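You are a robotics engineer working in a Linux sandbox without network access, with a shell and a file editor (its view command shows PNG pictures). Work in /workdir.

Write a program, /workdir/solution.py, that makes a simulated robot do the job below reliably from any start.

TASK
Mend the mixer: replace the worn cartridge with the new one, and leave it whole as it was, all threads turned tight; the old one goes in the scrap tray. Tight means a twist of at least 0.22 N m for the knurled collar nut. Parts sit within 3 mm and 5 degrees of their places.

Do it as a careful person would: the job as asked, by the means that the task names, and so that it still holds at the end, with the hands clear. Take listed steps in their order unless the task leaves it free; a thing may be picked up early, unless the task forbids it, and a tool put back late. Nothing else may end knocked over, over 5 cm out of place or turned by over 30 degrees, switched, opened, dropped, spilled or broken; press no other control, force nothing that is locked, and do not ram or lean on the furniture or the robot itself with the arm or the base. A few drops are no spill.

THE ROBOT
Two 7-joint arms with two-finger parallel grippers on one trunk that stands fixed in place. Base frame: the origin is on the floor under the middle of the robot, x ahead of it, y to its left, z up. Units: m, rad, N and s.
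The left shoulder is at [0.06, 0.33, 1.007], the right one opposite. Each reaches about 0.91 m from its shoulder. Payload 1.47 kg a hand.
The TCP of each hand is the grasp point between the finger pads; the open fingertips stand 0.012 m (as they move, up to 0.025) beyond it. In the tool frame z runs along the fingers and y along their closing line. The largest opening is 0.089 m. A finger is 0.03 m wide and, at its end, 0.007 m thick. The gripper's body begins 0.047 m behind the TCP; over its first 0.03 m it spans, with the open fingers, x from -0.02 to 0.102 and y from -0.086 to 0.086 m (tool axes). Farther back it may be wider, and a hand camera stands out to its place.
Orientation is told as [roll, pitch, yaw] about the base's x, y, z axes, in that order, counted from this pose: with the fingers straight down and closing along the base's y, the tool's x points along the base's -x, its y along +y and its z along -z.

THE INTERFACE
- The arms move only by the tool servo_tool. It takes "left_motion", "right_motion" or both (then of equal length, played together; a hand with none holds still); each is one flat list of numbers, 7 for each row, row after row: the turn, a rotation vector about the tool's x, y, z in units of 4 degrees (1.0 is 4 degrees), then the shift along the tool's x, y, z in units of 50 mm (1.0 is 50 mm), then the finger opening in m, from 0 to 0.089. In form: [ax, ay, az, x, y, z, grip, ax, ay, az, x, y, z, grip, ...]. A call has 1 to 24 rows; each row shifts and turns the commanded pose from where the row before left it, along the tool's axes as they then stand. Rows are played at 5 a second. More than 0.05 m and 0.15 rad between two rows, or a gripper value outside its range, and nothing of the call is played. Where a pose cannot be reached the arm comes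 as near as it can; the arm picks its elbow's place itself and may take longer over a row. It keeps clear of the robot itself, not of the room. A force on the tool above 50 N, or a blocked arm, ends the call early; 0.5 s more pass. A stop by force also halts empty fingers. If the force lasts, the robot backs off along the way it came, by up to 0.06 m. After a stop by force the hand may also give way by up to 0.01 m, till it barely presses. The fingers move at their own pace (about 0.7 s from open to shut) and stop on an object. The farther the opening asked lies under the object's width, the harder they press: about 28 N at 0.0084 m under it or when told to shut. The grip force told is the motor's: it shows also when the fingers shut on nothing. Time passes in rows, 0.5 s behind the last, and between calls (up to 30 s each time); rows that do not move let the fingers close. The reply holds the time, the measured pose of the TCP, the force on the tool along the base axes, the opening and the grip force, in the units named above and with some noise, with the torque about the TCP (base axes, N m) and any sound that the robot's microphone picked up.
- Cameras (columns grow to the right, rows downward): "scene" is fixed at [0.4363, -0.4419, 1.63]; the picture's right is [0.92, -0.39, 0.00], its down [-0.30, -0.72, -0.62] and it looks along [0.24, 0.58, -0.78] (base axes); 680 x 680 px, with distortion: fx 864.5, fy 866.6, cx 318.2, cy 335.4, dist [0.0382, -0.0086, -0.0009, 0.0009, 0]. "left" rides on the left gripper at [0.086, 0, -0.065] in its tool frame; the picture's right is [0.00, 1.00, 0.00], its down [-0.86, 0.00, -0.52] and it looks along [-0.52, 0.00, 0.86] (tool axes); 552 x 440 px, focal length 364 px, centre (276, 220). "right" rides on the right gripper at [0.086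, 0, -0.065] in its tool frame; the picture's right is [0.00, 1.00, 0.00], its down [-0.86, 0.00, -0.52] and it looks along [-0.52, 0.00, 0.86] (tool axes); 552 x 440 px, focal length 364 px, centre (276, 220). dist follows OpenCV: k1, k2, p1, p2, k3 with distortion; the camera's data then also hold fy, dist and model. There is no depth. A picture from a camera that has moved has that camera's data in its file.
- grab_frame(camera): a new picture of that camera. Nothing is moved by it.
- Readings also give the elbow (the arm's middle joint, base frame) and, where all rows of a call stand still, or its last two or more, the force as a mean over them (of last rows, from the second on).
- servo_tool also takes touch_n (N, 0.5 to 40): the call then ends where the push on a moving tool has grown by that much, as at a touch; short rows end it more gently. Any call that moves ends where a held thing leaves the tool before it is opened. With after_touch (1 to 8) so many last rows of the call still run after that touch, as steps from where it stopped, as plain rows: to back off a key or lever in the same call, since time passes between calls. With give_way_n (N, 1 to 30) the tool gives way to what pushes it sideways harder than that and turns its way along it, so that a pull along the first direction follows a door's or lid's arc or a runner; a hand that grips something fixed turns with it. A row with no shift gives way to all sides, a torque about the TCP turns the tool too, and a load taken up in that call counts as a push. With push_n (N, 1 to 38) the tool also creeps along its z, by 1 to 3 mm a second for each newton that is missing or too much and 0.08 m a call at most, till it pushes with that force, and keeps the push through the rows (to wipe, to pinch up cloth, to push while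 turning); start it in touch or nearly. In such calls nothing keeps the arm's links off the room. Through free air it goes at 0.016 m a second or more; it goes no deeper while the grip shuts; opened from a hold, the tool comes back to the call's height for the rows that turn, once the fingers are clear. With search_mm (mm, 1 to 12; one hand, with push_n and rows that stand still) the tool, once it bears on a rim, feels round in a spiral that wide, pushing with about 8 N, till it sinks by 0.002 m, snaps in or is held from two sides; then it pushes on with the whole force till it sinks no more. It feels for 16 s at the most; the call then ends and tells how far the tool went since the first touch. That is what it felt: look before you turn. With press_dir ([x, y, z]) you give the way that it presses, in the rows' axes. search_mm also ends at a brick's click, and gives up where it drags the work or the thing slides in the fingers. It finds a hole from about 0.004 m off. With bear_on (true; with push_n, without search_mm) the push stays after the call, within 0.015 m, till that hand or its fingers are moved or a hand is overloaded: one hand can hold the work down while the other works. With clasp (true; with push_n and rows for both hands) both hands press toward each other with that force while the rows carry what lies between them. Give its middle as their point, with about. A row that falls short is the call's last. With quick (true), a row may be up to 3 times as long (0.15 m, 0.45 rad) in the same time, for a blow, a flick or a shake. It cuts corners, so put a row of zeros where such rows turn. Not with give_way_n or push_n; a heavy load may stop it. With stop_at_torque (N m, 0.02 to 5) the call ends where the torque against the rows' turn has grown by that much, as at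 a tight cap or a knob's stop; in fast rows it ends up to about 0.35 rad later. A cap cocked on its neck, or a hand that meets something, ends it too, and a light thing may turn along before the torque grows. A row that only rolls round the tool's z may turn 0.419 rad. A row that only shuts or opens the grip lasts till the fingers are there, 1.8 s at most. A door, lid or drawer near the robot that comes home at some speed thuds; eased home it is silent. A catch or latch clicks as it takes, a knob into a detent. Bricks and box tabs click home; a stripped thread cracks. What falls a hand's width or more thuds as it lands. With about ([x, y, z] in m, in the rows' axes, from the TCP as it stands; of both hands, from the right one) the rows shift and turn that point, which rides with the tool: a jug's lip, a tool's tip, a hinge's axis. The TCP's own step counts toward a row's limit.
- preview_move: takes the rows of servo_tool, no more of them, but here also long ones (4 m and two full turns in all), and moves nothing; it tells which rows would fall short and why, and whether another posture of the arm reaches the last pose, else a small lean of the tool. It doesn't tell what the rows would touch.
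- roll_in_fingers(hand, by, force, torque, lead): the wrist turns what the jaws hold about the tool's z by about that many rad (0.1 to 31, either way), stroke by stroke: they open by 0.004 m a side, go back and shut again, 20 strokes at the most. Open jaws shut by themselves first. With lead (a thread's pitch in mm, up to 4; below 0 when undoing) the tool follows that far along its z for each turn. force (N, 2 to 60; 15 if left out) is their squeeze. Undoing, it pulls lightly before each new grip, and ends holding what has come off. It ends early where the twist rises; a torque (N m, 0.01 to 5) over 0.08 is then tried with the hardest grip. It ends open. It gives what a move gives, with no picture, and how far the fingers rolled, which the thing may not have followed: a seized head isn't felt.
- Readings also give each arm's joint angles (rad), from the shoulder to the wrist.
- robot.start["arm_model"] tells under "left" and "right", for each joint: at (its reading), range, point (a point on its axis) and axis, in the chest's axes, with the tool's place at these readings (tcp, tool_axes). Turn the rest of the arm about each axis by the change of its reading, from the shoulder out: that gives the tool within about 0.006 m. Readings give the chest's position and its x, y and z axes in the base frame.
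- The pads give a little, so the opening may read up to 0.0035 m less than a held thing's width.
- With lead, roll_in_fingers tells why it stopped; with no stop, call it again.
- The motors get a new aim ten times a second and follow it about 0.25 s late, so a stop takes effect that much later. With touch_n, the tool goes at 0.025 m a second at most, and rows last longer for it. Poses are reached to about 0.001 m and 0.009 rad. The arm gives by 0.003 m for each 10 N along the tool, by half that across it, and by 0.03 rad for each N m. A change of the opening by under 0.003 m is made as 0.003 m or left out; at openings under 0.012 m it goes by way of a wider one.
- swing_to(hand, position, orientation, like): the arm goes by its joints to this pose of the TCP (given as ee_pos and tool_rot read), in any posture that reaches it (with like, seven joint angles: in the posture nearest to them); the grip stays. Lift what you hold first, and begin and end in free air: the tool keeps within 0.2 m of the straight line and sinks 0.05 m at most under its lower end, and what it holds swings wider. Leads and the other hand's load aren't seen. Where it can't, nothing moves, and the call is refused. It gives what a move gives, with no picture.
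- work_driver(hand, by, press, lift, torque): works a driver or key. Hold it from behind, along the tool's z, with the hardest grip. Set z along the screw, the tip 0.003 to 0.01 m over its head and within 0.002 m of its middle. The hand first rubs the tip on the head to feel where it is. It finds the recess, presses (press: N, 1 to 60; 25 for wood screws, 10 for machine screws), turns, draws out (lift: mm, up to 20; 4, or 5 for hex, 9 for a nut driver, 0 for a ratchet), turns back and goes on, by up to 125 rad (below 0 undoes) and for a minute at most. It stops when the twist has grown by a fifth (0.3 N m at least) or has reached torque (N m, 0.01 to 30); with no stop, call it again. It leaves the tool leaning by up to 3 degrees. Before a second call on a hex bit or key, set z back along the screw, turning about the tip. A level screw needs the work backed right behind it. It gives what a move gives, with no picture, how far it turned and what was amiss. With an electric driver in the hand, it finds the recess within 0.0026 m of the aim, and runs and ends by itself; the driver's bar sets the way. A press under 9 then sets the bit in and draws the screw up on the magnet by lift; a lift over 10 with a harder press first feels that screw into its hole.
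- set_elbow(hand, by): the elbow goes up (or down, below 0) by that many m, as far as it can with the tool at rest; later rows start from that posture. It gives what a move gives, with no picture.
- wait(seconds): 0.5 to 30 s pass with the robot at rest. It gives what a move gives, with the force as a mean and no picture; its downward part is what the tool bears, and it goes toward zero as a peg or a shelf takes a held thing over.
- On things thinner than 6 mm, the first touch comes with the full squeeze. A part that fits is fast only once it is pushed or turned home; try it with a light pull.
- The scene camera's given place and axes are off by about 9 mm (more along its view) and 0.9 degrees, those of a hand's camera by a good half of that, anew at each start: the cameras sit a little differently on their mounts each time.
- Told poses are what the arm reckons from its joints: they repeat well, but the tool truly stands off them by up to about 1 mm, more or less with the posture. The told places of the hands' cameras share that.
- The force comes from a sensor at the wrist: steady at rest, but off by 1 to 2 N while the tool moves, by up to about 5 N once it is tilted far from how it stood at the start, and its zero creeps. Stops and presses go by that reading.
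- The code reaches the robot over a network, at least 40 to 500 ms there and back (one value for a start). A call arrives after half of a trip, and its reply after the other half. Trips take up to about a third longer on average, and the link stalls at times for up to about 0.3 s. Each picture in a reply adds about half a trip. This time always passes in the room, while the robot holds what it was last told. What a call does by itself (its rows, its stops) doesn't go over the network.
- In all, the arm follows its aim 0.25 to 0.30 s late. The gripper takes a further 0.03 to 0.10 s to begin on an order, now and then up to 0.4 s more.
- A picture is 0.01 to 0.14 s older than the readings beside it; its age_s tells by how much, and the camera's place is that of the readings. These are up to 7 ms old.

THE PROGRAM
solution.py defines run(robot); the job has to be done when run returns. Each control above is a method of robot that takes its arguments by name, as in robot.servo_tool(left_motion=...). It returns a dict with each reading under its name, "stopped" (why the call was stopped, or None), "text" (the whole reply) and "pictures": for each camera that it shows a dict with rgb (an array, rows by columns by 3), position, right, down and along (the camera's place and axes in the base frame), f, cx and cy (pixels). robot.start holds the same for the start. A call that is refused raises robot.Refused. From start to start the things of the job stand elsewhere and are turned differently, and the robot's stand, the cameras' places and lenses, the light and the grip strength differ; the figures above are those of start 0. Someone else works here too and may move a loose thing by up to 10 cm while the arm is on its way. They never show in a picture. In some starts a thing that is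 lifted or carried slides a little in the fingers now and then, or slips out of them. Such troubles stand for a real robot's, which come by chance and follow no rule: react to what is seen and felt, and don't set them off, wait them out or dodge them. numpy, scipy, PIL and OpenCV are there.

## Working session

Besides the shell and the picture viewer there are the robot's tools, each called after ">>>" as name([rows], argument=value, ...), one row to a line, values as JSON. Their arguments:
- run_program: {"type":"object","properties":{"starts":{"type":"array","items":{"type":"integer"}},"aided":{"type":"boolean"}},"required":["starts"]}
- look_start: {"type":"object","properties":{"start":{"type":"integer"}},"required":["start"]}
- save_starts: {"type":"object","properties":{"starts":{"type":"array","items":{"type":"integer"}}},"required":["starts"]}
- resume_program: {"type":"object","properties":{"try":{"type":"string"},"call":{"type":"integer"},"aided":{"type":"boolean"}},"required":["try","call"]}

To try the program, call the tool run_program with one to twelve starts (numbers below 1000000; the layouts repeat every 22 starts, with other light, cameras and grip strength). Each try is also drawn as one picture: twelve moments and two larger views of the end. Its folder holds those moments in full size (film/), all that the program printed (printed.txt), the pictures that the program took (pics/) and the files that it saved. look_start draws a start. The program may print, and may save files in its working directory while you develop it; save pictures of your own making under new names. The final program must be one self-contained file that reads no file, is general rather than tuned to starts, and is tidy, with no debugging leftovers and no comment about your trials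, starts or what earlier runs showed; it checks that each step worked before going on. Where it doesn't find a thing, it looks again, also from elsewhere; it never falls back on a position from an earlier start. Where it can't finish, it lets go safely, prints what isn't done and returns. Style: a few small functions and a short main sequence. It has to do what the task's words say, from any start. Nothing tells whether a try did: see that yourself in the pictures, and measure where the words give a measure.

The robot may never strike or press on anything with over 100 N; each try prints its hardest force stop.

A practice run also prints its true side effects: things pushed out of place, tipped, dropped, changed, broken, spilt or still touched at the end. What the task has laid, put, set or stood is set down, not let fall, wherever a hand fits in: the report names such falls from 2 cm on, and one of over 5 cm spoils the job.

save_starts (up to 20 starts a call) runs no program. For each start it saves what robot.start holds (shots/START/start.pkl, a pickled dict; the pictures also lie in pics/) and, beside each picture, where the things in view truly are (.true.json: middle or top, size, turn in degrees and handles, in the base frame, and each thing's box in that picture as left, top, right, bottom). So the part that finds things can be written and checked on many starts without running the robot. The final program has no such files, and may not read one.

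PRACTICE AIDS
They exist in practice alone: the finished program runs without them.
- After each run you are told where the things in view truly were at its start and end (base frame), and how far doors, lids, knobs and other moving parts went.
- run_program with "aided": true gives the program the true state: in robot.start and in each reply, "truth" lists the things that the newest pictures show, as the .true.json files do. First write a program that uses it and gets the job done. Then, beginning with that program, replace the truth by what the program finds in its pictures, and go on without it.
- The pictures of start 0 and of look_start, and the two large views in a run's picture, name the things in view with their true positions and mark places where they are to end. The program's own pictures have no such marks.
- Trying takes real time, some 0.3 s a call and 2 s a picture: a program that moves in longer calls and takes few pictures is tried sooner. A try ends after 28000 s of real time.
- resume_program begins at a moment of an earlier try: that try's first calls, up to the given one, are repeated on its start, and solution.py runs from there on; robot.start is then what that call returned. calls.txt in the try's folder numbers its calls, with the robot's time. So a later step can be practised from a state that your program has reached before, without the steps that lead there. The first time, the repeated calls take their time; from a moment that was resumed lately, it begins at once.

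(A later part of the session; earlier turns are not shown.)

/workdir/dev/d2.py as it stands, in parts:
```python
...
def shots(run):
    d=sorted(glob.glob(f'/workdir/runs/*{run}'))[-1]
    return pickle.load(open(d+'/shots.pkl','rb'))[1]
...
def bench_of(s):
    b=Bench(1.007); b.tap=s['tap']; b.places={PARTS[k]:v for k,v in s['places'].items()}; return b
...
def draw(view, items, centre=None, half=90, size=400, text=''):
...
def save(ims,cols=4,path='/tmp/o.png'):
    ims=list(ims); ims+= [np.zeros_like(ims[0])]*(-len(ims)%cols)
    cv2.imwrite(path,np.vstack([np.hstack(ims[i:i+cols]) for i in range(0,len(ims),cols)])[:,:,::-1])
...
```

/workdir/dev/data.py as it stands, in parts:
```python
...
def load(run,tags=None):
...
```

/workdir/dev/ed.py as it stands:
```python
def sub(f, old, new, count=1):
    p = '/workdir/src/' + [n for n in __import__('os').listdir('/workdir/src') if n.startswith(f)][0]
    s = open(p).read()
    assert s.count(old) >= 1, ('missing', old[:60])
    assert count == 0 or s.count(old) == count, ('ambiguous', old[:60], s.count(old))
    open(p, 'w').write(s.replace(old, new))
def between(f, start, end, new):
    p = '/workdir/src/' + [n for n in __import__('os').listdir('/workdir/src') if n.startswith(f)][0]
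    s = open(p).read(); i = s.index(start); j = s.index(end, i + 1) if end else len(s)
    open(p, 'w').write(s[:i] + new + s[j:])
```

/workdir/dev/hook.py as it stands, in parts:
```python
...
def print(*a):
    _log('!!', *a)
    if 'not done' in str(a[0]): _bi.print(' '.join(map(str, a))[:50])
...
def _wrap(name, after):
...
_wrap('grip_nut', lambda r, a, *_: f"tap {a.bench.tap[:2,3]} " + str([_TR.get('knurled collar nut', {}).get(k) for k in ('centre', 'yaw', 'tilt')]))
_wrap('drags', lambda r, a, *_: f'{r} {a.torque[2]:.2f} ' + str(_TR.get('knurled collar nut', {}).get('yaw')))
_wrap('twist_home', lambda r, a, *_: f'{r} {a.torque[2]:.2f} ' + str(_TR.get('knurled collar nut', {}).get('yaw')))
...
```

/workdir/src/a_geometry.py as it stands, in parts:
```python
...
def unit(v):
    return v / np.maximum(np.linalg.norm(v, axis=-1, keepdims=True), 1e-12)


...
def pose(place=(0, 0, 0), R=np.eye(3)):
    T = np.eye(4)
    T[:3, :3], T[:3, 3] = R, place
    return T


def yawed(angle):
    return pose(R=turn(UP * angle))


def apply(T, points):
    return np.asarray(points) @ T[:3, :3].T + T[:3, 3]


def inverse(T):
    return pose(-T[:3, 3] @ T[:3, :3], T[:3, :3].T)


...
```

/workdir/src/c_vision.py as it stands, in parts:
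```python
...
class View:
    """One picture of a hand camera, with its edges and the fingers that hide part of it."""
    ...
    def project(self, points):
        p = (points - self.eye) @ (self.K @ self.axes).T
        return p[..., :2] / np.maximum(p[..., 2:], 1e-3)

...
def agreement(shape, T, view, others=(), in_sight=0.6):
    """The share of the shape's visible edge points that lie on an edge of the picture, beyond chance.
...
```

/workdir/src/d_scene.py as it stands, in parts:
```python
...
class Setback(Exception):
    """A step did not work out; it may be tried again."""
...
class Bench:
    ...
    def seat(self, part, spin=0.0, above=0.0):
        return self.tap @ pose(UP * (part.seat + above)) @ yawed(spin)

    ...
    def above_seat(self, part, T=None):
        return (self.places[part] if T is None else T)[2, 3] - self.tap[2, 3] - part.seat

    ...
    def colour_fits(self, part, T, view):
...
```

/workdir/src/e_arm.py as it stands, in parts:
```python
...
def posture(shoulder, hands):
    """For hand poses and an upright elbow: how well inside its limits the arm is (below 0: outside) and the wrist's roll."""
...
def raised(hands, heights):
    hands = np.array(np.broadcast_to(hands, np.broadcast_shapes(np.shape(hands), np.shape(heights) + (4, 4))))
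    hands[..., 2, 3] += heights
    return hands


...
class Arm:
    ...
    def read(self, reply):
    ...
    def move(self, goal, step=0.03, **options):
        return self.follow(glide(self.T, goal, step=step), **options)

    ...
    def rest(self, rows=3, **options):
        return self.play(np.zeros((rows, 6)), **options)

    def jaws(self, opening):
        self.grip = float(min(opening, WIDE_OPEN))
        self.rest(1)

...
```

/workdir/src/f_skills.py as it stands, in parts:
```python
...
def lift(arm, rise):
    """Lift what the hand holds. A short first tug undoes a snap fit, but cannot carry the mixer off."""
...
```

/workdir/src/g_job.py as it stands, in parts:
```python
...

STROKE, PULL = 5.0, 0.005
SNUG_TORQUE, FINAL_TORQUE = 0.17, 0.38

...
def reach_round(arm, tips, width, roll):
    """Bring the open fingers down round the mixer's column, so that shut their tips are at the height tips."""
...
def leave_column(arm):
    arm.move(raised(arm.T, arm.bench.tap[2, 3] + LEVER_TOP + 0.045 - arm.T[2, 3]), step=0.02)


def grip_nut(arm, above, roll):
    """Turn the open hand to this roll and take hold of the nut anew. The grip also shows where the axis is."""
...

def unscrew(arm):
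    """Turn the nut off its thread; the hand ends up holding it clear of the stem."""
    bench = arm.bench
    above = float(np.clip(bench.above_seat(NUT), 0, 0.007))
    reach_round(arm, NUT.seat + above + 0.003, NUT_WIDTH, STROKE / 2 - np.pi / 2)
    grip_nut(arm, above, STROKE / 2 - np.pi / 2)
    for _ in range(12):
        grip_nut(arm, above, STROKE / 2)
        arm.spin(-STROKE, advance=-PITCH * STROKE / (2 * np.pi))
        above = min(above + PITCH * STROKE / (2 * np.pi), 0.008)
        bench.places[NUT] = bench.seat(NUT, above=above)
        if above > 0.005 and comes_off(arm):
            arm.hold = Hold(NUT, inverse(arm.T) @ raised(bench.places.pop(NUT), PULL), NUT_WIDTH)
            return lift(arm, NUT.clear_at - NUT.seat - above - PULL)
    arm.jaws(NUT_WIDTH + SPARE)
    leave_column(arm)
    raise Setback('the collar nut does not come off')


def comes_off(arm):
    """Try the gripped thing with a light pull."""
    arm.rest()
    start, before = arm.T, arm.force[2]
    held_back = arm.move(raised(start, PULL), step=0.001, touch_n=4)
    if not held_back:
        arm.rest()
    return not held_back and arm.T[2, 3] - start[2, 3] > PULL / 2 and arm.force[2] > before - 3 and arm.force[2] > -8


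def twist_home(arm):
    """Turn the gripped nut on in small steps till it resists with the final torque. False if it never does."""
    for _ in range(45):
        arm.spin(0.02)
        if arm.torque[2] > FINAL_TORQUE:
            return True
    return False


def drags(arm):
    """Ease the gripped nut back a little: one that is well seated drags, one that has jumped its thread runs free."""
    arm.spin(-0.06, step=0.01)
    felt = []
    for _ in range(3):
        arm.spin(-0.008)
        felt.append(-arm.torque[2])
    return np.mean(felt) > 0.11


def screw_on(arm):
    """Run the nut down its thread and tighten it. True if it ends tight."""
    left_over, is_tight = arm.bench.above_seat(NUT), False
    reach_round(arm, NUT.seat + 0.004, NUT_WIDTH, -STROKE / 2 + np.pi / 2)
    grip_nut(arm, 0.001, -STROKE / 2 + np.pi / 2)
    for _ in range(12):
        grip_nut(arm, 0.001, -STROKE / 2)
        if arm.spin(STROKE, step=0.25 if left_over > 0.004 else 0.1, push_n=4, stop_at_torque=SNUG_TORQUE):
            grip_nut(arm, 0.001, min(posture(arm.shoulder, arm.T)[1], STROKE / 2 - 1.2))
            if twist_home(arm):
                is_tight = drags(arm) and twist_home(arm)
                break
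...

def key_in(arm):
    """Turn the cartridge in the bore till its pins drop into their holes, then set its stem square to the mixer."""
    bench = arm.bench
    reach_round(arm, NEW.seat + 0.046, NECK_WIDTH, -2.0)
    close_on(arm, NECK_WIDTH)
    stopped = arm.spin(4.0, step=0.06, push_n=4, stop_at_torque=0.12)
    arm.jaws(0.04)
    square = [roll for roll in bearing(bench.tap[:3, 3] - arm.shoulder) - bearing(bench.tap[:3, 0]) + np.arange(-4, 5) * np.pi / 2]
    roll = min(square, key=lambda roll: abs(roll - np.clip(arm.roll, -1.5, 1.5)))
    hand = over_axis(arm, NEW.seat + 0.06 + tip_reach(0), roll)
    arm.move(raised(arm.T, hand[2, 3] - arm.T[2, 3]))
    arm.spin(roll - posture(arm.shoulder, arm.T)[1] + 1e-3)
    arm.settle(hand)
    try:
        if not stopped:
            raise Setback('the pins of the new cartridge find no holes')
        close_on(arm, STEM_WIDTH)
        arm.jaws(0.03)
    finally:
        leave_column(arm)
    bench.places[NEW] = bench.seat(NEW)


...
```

```bash
cd /workdir; dev/lg 039_start92 190 | grep -v "grip_nut" | sed -n '/locate.*new ca/,$p' | head -14; echo; dev/lg 039_start93 170 | grep -v "grip_nut" | sed -n '3,8p;/tighten\|drags/,$p' | sed 's/in hand//; s/lever true//' | cut -c1-150
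```

```text
346 locate[24] new ca true [0.561, 0.371, 0.757] y94 t90 err [-0.2 0.7 0.6] y31 t89 sup [0.5, 0.4] 
367 take[25] l p[0.5588 0.3664 0.7906] lean16 roll2.67/2.74 g0.0344 
368 inspect[26] new ca true [0.561, 0.371, 0.777] y94 t90 err [-0.3 -0.3 0.7] y1 t91 in hand [-2.1 0.3 13.6] sup 0.35 
372 ~ stopped in row 14 (left hand): the held thing left the tool; the commanded pose is now the measured one [-0.426, 0.482, 0.415, 1.84, 0.375, 0.944, -2.744]
374 !! the new cartridge slipped out of the fingers
376 ~ heard: thud 
528 !! the new cartridge is nowhere to be seen
599 !! the new cartridge is nowhere to be seen
603 !! the new cartridge is nowhere to be seen
762 !! the new cartridge is nowhere to be seen
832 !! the new cartridge is nowhere to be seen
836 !! the new cartridge is nowhere to be seen
1002 !! the new cartridge is nowhere to be seen
1075 !! the new cartridge is nowhere to be seen

94 ~ heard: pop 
96 ~ heard: thud stopped in row 7 (left hand): the held thing left the tool; the commanded pose is now the measured one 
98 !! the lever slipped out of the fingers
600 locate[43]  [0.573, 0.11, 0.763] y-10 t90 err [-87.3 473.9 -8.9] y-4 t174 sup [0.08, 0.19] cpu330.3
726 inspect[44] collar true [0.68, 0.071, 0.945] y-170 t0 err [0.4 0.1 0.8] y-90 t1  [-0.1 0.5 12.8] sup 0.69 
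735 inspect[45] collar true [0.617, 0.429, 0.792] y-156 t1 err [1. 0.4 1. ] y-75 t0  [-0.2 0.8 12.7] sup 0.70 
1114 drags[66] True -0.30 131.0 
1118 twist_home[66] True 0.44 128.0 
1126 touch_top[66] 0.158 -0.4 tapz 0.7396 abs -0.8 
1707 ~ right hand out of reach, approached as far as the arm can: row 9 (row 9: the arm would meet the other arm; short by 0.004 m and 0.122 rad) [0.9
1708 ~ right hand out of reach, approached as far as the arm can: row 1 (row 1: the arm would meet the other arm; short by 0.026 m and 0.0 rad) [0.969
2075 locate[130]  [0.573, 0.11, 0.763] y-10 t90 err [298.2 45.7 9.6] y84 t89 sup [0.19, 0.32, 0.06, 0.13] cpu244.7
2075 !! the lever cannot be taken as it lies
2346 locate[146]  [0.573, 0.11, 0.763] y-10 t90 err [-0.2 -3.2 -0. ] y77 t87 sup [0.12, 0.13, 0.12, 0.19] cpu169.2
2383 take[147] r p[0.539 0.1216 0.8002] lean5 roll0.95/1.06 g0.0341 
2384 inspect[148]  [0.571, 0.108, 0.784] y49 t86 err [-2.7 0.7 -6.3] y75 t82  [30.3 4.2 24.1] sup 0.36 
2389 inspect[149]  [0.565, -0.004, 0.806] y-121 t95 err [ -2.4 8.3 -19.6] y33 t90  [24.8 4.4 36.9] sup 0.28 
2400 inspect[150]  [0.563, 0.0, 0.777] y132 t95 err [ 1.4 1.2 -7.1] y26 t95  [29.7 3.9 24.4] sup 0.36 
2403 release[150] r p[0.5371 0.0508 0.8171] lean27 roll1.93/2.21 g0.0491 
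2411 !! the lever is nowhere to be seen
2441 locate[153]  [0.576, -0.014, 0.758] y-61 t90 err [ 0.5 1.7 10.3] y28 t92 sup [0.27, 0.2, 0.25] cpu28.0
2474 take[154] l p[0.5761 0.0179 0.8014] lean34 roll1.73/1.71 g0.0472 
2474 inspect[155]  [0.576, -0.015, 0.778] y-59 t90 err [ 1.5 2. 10.7] y30 t90  [ 13. -30.5 -5.2] sup 0.60 
2487 inspect[156]  [0.652, 0.081, 0.986] y-106 t20 err [ -8.6 -10.7 -14.4] y-90 t2  [ 16.2 -31.5 -7.2] sup 0.19 
2492 inspect[157]  [0.653, 0.082, 0.947] y-106 t19 err [ -8.8 -12.5 -14. ] y-89 t1  [ 15.8 -31.3 -7.7] sup 0.19 
2511 search 18s [-0.0022, -0.0024, -0.0044] 
2512 inspect[158]  [0.65, 0.079, 0.942] y-105 t17 err [ -7.7 -12. -24. ] y-89 t4  [ 7.3 -31. -2.7] sup 0.19 
2516 release[158] l p[0.6395 0.0019 0.9337] lean62 roll-1.96/-2.03 g0.0624 
2525 locate[160]  [0.645, 0.074, 0.922] y-98 t0 err [ 0.3 -0.6 -0.4] y-98 t1 sup [0.43, 0.46] 
2525 !! the lever does not sit as it did
2535 locate[162]  [0.645, 0.074, 0.922] y-98 t0 err [ 0.6 -0.2 -0. ] y-98 t1 sup [0.46, 0.48] 
2556 ~ heard: thud stopped in row 7 (left hand): the held thing left the tool; the commanded pose is now the measured one 
2558 !! the lever slipped out of the fingers
2581 locate[165]  [0.565, 0.063, 0.763] y-111 t169 err [ 0.5 -0.3 2.8] y68 t168 sup [0.52, 0.54] cpu14.3
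2607 take[166] l p[0.5289 0.0793 0.7989] lean26 roll-1.02/-0.96 g0.0472 
2608 inspect[167]  [0.565, 0.062, 0.784] y-113 t168 err [-0.4 -0.3 0.6] y66 t168  [-0.3 34.6 24.8] sup 0.52 
2617 inspect[168]  [0.619, 0.429, 0.799] y28 t90 err [ 1.2 0.4 -2.6] y-60 t90  [-2.3 33.9 26.2] sup 0.45 
2625 inspect[169]  [0.619, 0.43, 0.762] y29 t90 err [ 0.6 1.3 -1.1] y-60 t90  [-1.5 33.9 25.2] sup 0.41 
2627 release[169] l p[0.6197 0.5029 0.7814] lean73 roll2.44/2.47 g0.0616 
2649 locate[171]  [0.617, 0.432, 0.758] y30 t90 err [0.1 1.2 8.2] y-58 t96 sup [0.32, 0.19] cpu22.0
2681 !! the lever slipped out of the fingers
2727 locate[176]  [0.616, 0.442, 0.758] y31 t90 err [ 2.5 0.3 -5.7] y-57 t85 sup [0.3, 0.23] cpu39.2
2756 take[177] l p[0.6362 0.4733 0.801 ] lean22 roll0.91/0.81 g0.0480 
2756 inspect[178]  [0.616, 0.442, 0.778] y31 t90 err [ 1.9 3.4 -7. ] y-59 t90  [22.3 34.1 18.7] sup 0.53 
2765 inspect[179]  [0.646, 0.079, 0.971] y-102 t0 err [ 0.3 -5.4 -2. ] y-93 t0  [21.1 34.7 16.2] sup 0.55 
2773 inspect[180]  [0.645, 0.075, 0.932] y-99 t0 err [ 0.8 -3.2 -1.8] y-93 t0  [20.5 35. 15. ] sup 0.49 
2790 search 18s [0.0017, 0.0011, -0.0002] 
2791 inspect[181]  [0.646, 0.078, 0.931] y-102 t1 err [ 1.2 0.1 -1.3] y-100 t1  [19.5 35.3 11.6] sup 0.52 
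2797 search 6s [-0.0006, 0.0002, 0.0] : it sank and bears again, or is held from two sides
2798 inspect[182]  [0.646, 0.078, 0.931] y-102 t1 err [ 0.6 0.1 -1.6] y-100 t1  [19.6 35.3 11.7] sup 0.53 
2803 !! the lever does not go in
2804 inspect[183]  [0.646, 0.078, 0.965] y-102 t1 err [ 0.3 0.1 -1.8] y-100 t1  [19.6 35.5 11.9] sup 0.59 
2812 inspect[184]  [0.619, 0.428, 0.8] y-3 t89 err [ 1.3 2.8 -0.5] y-90 t89  [19.5 35.2 12.6] sup 0.56 
2818 inspect[185]  [0.619, 0.428, 0.758] y0 t90 err [ 0.4 2.4 -0.2] y-90 t90  [19.2 35.2 12.5] sup 0.55 
2820 release[185] l p[0.6442 0.4261 0.8273] lean22 roll1.27/1.18 g0.0624 
2862 locate[189]  [0.619, 0.428, 0.758] y0 t90 err [-0.3 3.6 0.2] y-88 t100 sup [0.12, 0.29, 0.27, 0.11] cpu38.6
2902 take[190] l p[0.6519 0.4441 0.803 ] lean36 roll-1.99/-2.18 g0.0476 
2903 inspect[191]  [0.618, 0.428, 0.779] y-2 t90 err [1.3 1.4 1.5] y-89 t95  [-22.9 -34.5 8. ] sup 0.12 
2912 inspect[192]  [0.644, 0.068, 0.968] y-87 t5 err [1.2 1.2 1. ] y-87 t5  [-25.3 -35.2 7.2] sup 0.38 
2917 inspect[193]  [0.644, 0.068, 0.954] y-87 t1 err [0.7 2.2 2.1] y-91 t1  [-25.3 -35. 6.5] sup 0.32 
2924 inspect[194]  [0.644, 0.068, 0.935] y-86 t0 err [0.7 2.8 1.6] y-90 t0  [-25.1 -35.1 6.6] sup 0.27 
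2934 search 10s [0.0013, 0.0013, -0.0044] : it sank and bears again, or is held from two sides
2935 inspect[195]  [0.645, 0.07, 0.93] y-87 t0 err [1.2 2.1 1.8] y-90 t0  [-25.2 -35.2 6.8] sup 0.23 
2945 search 10s [0.0008, 0.0005, -0.0013] : it sank and bears again, or is held from two sides
2946 inspect[196]  [0.646, 0.071, 0.929] y-88 t0 err [0.6 3.4 1.6] y-93 t1  [-24.7 -35. 6.6] sup 0.21 
2952 !! the lever does not go in
2952 inspect[197]  [0.645, 0.071, 0.963] y-88 t0 err [0.9 3.5 1.3] y-93 t1  [-24.9 -35.1 6.3] sup 0.29 
2959 inspect[198]  [0.62, 0.432, 0.798] y-15 t90 err [-0.1 -0.3 3.2] y-105 t90  [-24.3 -35.3 6.7] sup 0.36 
2964 inspect[199]  [0.62, 0.431, 0.765] y-16 t90 err [ 0.6 -0.2 -0.8] y-106 t90  [-26.6 -34.9 10.5] sup 0.36 
2967 release[199] l p[0.64 0.4088 0.8367] lean36 roll-1.88/-2.14 g0.0616 
2972 !! not done: refitting the lever
2972 END cpu 1299
```

```bash
cd /workdir; cat > dev/i4.py <<'E'
exec(open('/workdir/dev/d2.py').read())
S=shots('039_start93'); ims=[]
c=np.array([0.573,0.11,0.763])
for k,s in enumerate(S[:147]):
    if k<9: continue
    v=View(s,s['mount'],[]); p=v.project(c); d=np.linalg.norm(v.eye-c)
    if 60<p[0]<490 and 60<p[1]<330 and d<0.36: ims.append((k,draw(v,[],centre=c,half=0.075*364/d,size=260,text=f"{k} {s['side'][0]} {d:.2f}")))
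print([k for k,_ in ims])
pick=[ims[i][1] for i in np.linspace(0,len(ims)-1,min(15,len(ims))).astype(int)]
save(pick,5)
E
python3 dev/i4.py
```

```text
[9, 11, 14, 15, 29, 47, 55, 56, 57, 59, 60, 65, 87, 88, 89, 93, 94, 110, 117, 118, 143, 144, 145, 146]
```

View /tmp/o.png

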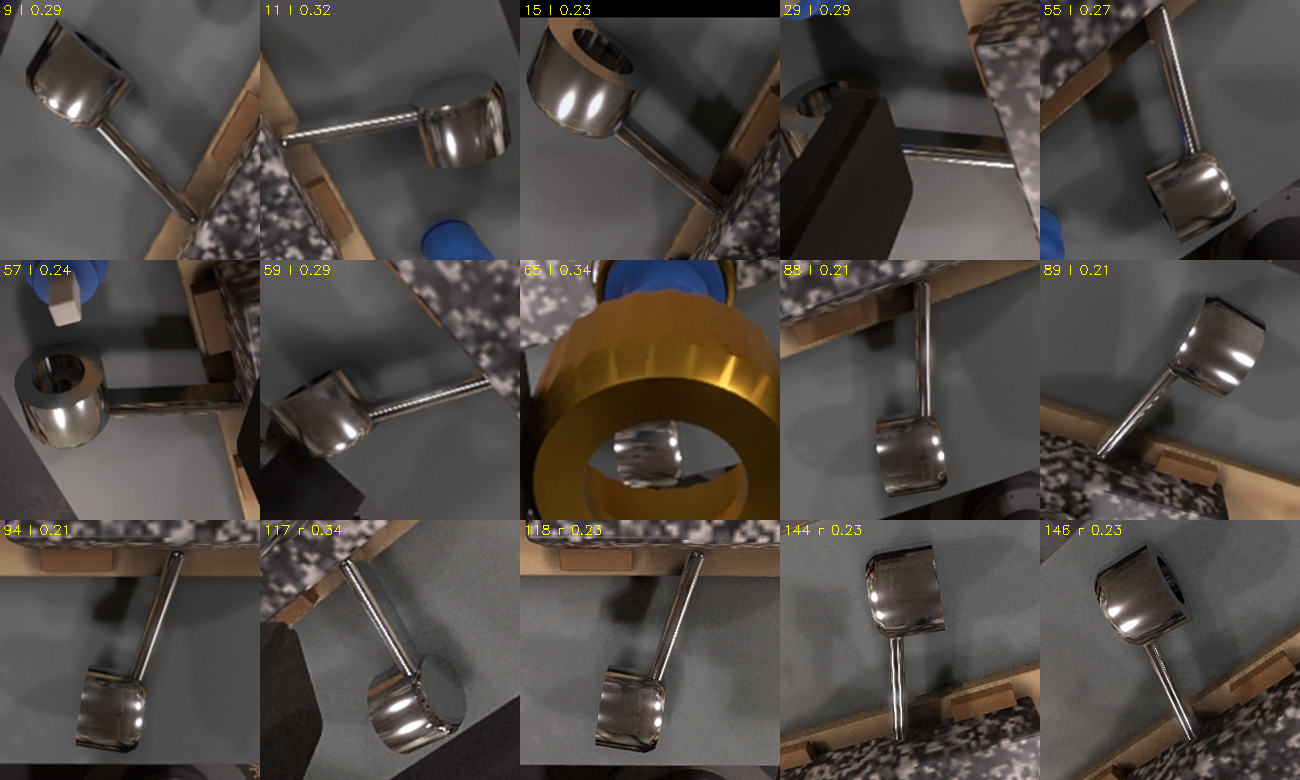

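```bash
cd /workdir; cat > dev/i5.py <<'E'
exec(open('/workdir/dev/d2.py').read())
S=shots('039_start93'); ks=[9,11,15,55,57,88,89,94]
V=[View(S[k],S[k]['mount'],[]) for k in ks]; b=bench_of(S[88]); b.places.pop(LEVER,None)
T=S[147]['places']['lever']
for r in (10,6,4): T=fit(LEVER.shape,T,V,(0.2,0.02),r)
print(T.round(4), apply(T,LEVER.middle)); np.save('/tmp/T93.npy',T)
for k,v in zip(ks,V): print(k, round(agreement(HUB,T,v),2), round(agreement(HANDLE,T,v,[(HUB,T)]),2), b.colour_fits(LEVER,T,v))
c=apply(T,LEVER.middle)
save([draw(v,[(LEVER.shape,T)],centre=c,half=0.068*364/np.linalg.norm(v.eye-c),size=400) for v in V],4)
E
python3 dev/i5.py
```

```text
[[-0.9837 -0.0386 -0.1757  0.5397]
 [ 0.1797 -0.2519 -0.9509  0.1324]
 [-0.0076 -0.967   0.2547  0.7574]
 [ 0.      0.      0.      1.    ]] [0.5706 0.1052 0.7633]
9 0.01 0.22 True
11 -0.01 0.03 True
15 0.09 -0.02 True
55 -0.01 0.28 True
57 0.12 0.11 True
88 -0.01 0.14 True
89 0.0 0.13 True
94 -0.02 0.12 True
```

View /tmp/o.png

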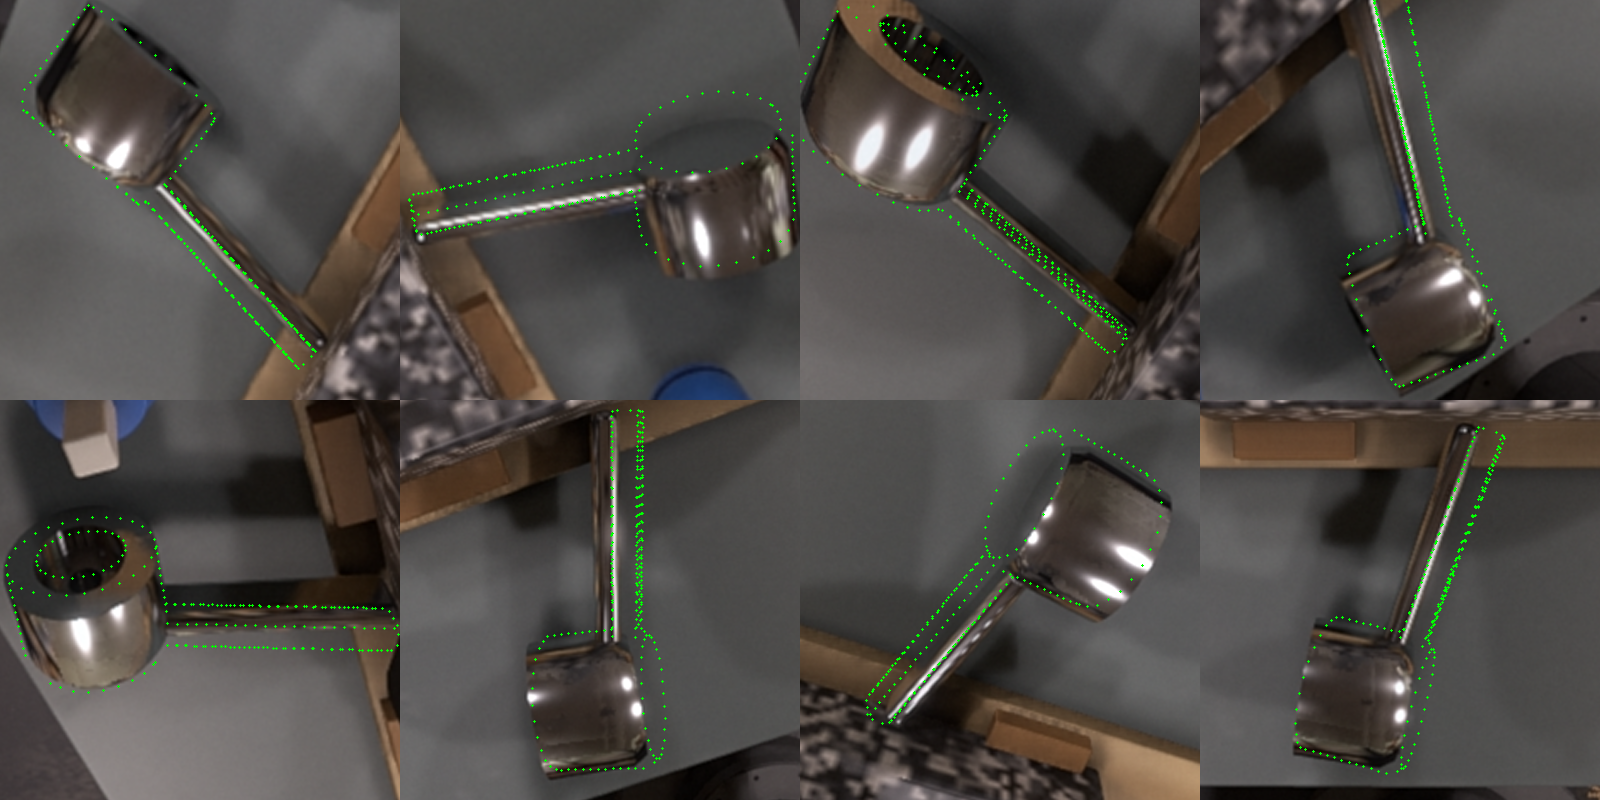

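```bash
cd /workdir; cat > dev/i6.py <<'E'
exec(open('/workdir/dev/d2.py').read())
S=shots('039_start93'); ks=[9,11,15,55,57,88,89,94]
V=[View(S[k],S[k]['mount'],[]) for k in ks]; b=bench_of(S[88]); b.places.pop(LEVER,None)
T0=np.load('/tmp/T93.npy')
R=T0[:3,:3]; z=unit(R[:,2]*[1,1,0]); x=unit(R[:,0]-z*(R[:,0]@z)); R=np.c_[x,np.cross(z,x),z]
best=[]
for dz,dy,spin in itertools.product((-0.004,0,0.004),(-0.004,0,0.004),(-0.15,0,0.15)):
    T=pose(np.r_[T0[:2,3]+z[:2]*dy+x[:2]*dz,0.764],R)@yawed(spin)
    for r in (8,4): T=fit(LEVER.shape,T,V,(0.1,0.01),r)
    best.append((np.mean([agreement(LEVER.shape,T,v) for v in V]),T))
best.sort(key=lambda e:-e[0]); print([round(s,2) for s,_ in best]); T=best[0][1]
print(T.round(4), apply(T,LEVER.middle)); np.save('/tmp/T93b.npy',T)
for k,v in zip(ks,V): print(k, round(agreement(HUB,T,v),2), round(agreement(HANDLE,T,v,[(HUB,T)]),2))
c=apply(T,LEVER.middle)
save([draw(v,[(LEVER.shape,T)],centre=c,half=0.068*364/np.linalg.norm(v.eye-c),size=400) for v in V],4)
E
OMP_NUM_THREADS=1 python3 dev/i6.py
```

```text
[np.float64(0.21), np.float64(0.19), np.float64(0.19), np.float64(0.19), np.float64(0.14), np.float64(0.14), np.float64(0.1), np.float64(0.09), np.float64(0.09), np.float64(0.09), np.float64(0.09), np.float64(0.08), np.float64(0.08), np.float64(0.07), np.float64(0.07), np.float64(0.07), np.float64(0.07), np.float64(0.07), np.float64(0.07), np.float64(0.06), np.float64(0.06), np.float64(0.06), np.float64(0.06), np.float64(0.06), np.float64(0.06), np.float64(0.05), np.float64(0.04)]
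[[-0.9889 -0.0361 -0.1441  0.5411]
 [ 0.1438  0.0086 -0.9896  0.1376]
 [ 0.037  -0.9993 -0.0033  0.7648]
 [ 0.      0.      0.      1.    ]] [0.5729 0.1108 0.7634]
9 0.14 0.26
11 0.18 -0.07
15 0.32 0.14
55 0.12 0.2
57 0.55 0.62
88 0.17 0.29
89 0.12 -0.19
94 0.1 0.42
```

View /tmp/o.png

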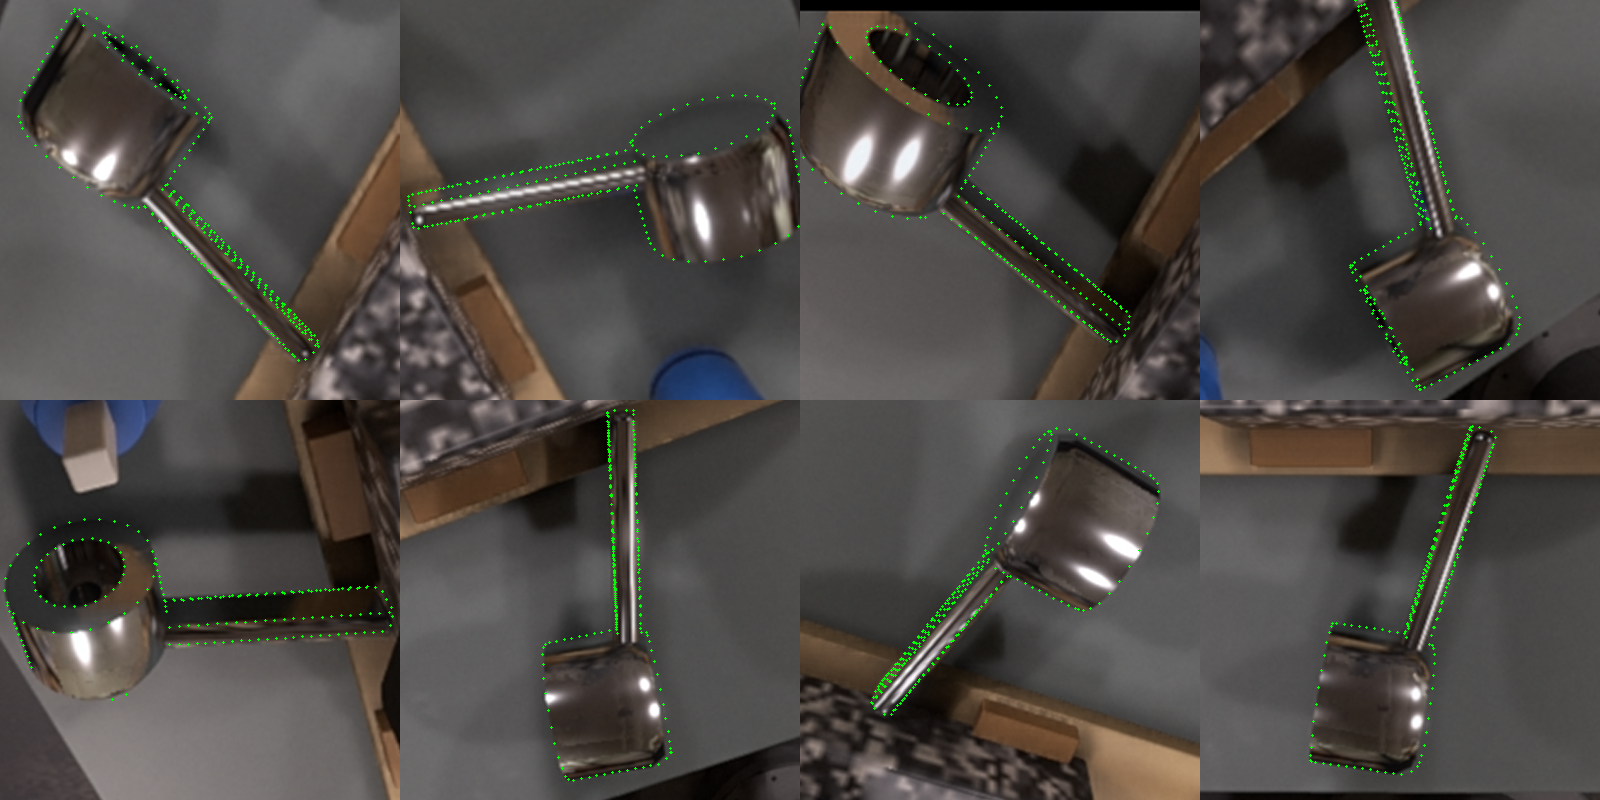

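```bash
cd /workdir; cat > /tmp/e.py <<'E'
exec(open('/workdir/dev/ed.py').read())
sub('g','STROKE, PULL = 5.0, 0.005','STROKE, PULL = 5.0, 0.005\nSTROKE_RISE = PITCH * STROKE / (2 * np.pi)')
between('g','def unscrew(arm):','def key_in(arm):','''def comes_off(arm):
    """Try the gripped thing with a light pull."""
    arm.rest()
    start, before = arm.T, arm.force[2]
    held_back = arm.move(raised(start, PULL), step=0.001, touch_n=4)
    if not held_back:
        arm.rest()
    return not held_back and arm.T[2, 3] - start[2, 3] > PULL / 2 and arm.force[2] > before - 3 and arm.force[2] > -8


def run_off(arm):
    """Turn the nut back till a light pull lifts it off its thread. Gives the angle that this took."""
    above = float(np.clip(arm.bench.above_seat(NUT), 0, 0.007))
    for strokes in range(1, 13):
        grip_nut(arm, above, STROKE / 2)
        arm.spin(-STROKE, advance=-STROKE_RISE)
        above = min(above + STROKE_RISE, 0.008)
        arm.bench.places[NUT] = arm.bench.seat(NUT, above=above)
        if above > 0.005 and comes_off(arm):
            return strokes * STROKE
    arm.jaws(NUT_WIDTH + SPARE)
    leave_column(arm)
    raise Setback('the collar nut does not come off')


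def unscrew(arm):
    """Take the nut off its thread; the hand ends up holding it clear of the stem."""
    bench = arm.bench
    above = float(np.clip(bench.above_seat(NUT), 0, 0.007))
    reach_round(arm, NUT.seat + above + 0.003, NUT_WIDTH, STROKE / 2 - np.pi / 2)
    grip_nut(arm, above, STROKE / 2 - np.pi / 2)
    run_off(arm)
    T = raised(bench.places.pop(NUT), PULL)
    arm.hold = Hold(NUT, inverse(arm.T) @ T, NUT_WIDTH)
    lift(arm, NUT.clear_at - NUT.seat - bench.above_seat(NUT, T))


def twist_home(arm, most):
    """Turn the gripped nut on in small steps till it resists with the final torque. False if it never does."""
    for _ in range(round(most / 0.02)):
        arm.spin(0.02)
        if arm.torque[2] > FINAL_TORQUE:
            return True
    return False


def run_on(arm):
    """Turn the nut down its thread and on to the final torque. False if it never gets there."""
    for strokes in range(12):
        grip_nut(arm, 0.001, -STROKE / 2)
        is_near = arm.bench.above_seat(NUT) - strokes * STROKE_RISE < 0.004
        if arm.spin(STROKE, step=0.1 if is_near else 0.25, push_n=4, stop_at_torque=SNUG_TORQUE):
            grip_nut(arm, 0.001, min(posture(arm.shoulder, arm.T)[1], STROKE / 2 - 1.0))
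            if twist_home(arm, 0.9):
                arm.bench.places[NUT] = arm.bench.seat(NUT)
                return True
    return False


def is_seated(arm):
    """Ease the nut back a little and home again. One that bears on its seat drags; one that has only caught runs free."""
    arm.spin(-0.05, step=0.01)
    drag = []
    for _ in range(3):
        arm.spin(-0.008)
        drag.append(-arm.torque[2])
    return np.mean(drag) > 0.11 and twist_home(arm, 0.2)


def screw_on(arm):
    """Screw the nut on till it is tight; if it catches, start it anew a little further round. True if it ends tight."""
    reach_round(arm, NUT.seat + 0.004, NUT_WIDTH, -STROKE / 2 + np.pi / 2)
    grip_nut(arm, 0.001, -STROKE / 2 + np.pi / 2)
    is_tight = False
    for _ in range(5):
        is_home = run_on(arm)
        is_tight = is_home and is_seated(arm)
        if is_tight or not is_home:
            break
        arm.spin(run_off(arm) % (np.pi / 3) + RESTART_TURN, step=0.2)
        arm.move(raised(arm.T, -PULL - 0.002), step=0.001, touch_n=3)
    arm.jaws(NUT_WIDTH + SPARE)
    leave_column(arm)
    return is_tight


''')
sub('g','STROKE, PULL = 5.0, 0.005','STROKE, PULL, RESTART_TURN = 5.0, 0.005, 0.33')
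s=open('/workdir/dev/hook.py').read()
s=s.replace("_wrap('drags', ","_wrap('is_seated', ")
open('/workdir/dev/hook.py','w').write(s)
E
python3 /tmp/e.py; sed -i 's/drags/is_seated/' dev/nuts; cat dev/mkset.py dev/ev.py; ls -la dev/*.pkl /tmp/*.pkl 2>/dev/null
```

```text
exec(open('/workdir/dev/d2.py').read())
D=[]
for d in sorted(glob.glob('/workdir/runs/02[5-9]_*'))+sorted(glob.glob('/workdir/runs/0[3-9]*')):
    try: S=pickle.load(open(d+'/shots.pkl','rb'))[1]
    except Exception: continue
    seen={}
    for i,s in enumerate(S):
        if not s['tag'].startswith('look_at') or s['tap'] is None or s['hold'] or 'survey' in s['tag']: continue
        v=None
        for part in (LEVER,NUT,NEW,WORN):
            t=tr(s,part)
            if not t or t['centre'][2]>0.86 or t['centre'][2]<0.7: continue
            v=v or view_of(s); c=np.array(t['centre']); px=v.project(c)
            key=(part.name,tuple(np.round(c,2)))
            if np.all((px>[110,90])&(px<v.size-[110,110])) and np.linalg.norm(v.eye-c)<0.36 and seen.get(key,0)<3:
                seen[key]=seen.get(key,0)+1; D.append((d[-11:],i,part.name,s))
pickle.dump(D,open('/tmp/set.pkl','wb'))
from collections import Counter
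print(Counter((n,round(tr(s,PARTS[n])['tilt']/45)) for _,_,n,s in D))
exec(open('/workdir/dev/d2.py').read())
from multiprocessing import Pool
D=[e for e in pickle.load(open('/tmp/set.pkl','rb')) if e[2] in sys.argv[1]]
def one(e):
    run,i,name,s=e; part=PARTS[name]; b=bench_of(s); b.places.pop(part,None); v=view_of(s); t=tr(s,part); t0=time.time()
    C=b.candidates(part,v); out=[]
    for T in C:
        err=np.linalg.norm((apply(T,part.middle)-t['centre'])[:2]); dt=abs(np.degrees(tilt(T))-t['tilt'])
        out.append((err<0.009 and dt<12,b.refit(part,T,[v],3)[1]))
    return run,i,t['tilt'],out,time.time()-t0
R=Pool(2).map(one,D)
for k in (0,2,4):
    r=[x for x in R if round(x[2]/90)*2==k]
    if not r: continue
    good=[max([s for ok,s in x[3] if ok],default=0) for x in r]; bad=[max([s for ok,s in x[3] if not ok],default=0) for x in r]
    print(k*45,len(r),'top1',sum(bool(x[3]) and x[3][0][0] for x in r),'any',sum(g>0 for g in good),'good',np.percentile(good,[10,25,50]).round(2),'bad',np.percentile(bad,[50,90,100]).round(2),'t',round(np.mean([x[4] for x in r]),1),[(x[0][-2:],x[1],x[2]) for x in r if not(x[3] and x[3][0][0])][:8])
-rw-r--r-- 1 agent agent 381402602 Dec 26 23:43 /tmp/P.pkl
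-rw-r--r-- 1 agent agent       312 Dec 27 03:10 /tmp/T.pkl
-rw-r--r-- 1 agent agent       196 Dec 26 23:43 /tmp/cal_011_start1.pkl
-rw-r--r-- 1 agent agent       196 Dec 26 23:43 /tmp/cal_011_start13.pkl
-rw-r--r-- 1 agent agent       196 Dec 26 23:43 /tmp/cal_011_start14.pkl
-rw-r--r-- 1 agent agent       196 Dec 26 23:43 /tmp/cal_011_start7.pkl
-rw-r--r-- 1 agent agent       196 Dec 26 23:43 /tmp/cal_011_start8.pkl
-rw-r--r-- 1 agent agent       196 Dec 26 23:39 /tmp/cal_012_start22.pkl
-rw-r--r-- 1 agent agent       196 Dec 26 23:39 /tmp/cal_012_start23.pkl
-rw-r--r-- 1 agent agent 203877588 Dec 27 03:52 /tmp/set.pkl
-rw-r--r-- 1 agent agent  47482582 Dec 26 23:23 /tmp/views.pkl
```

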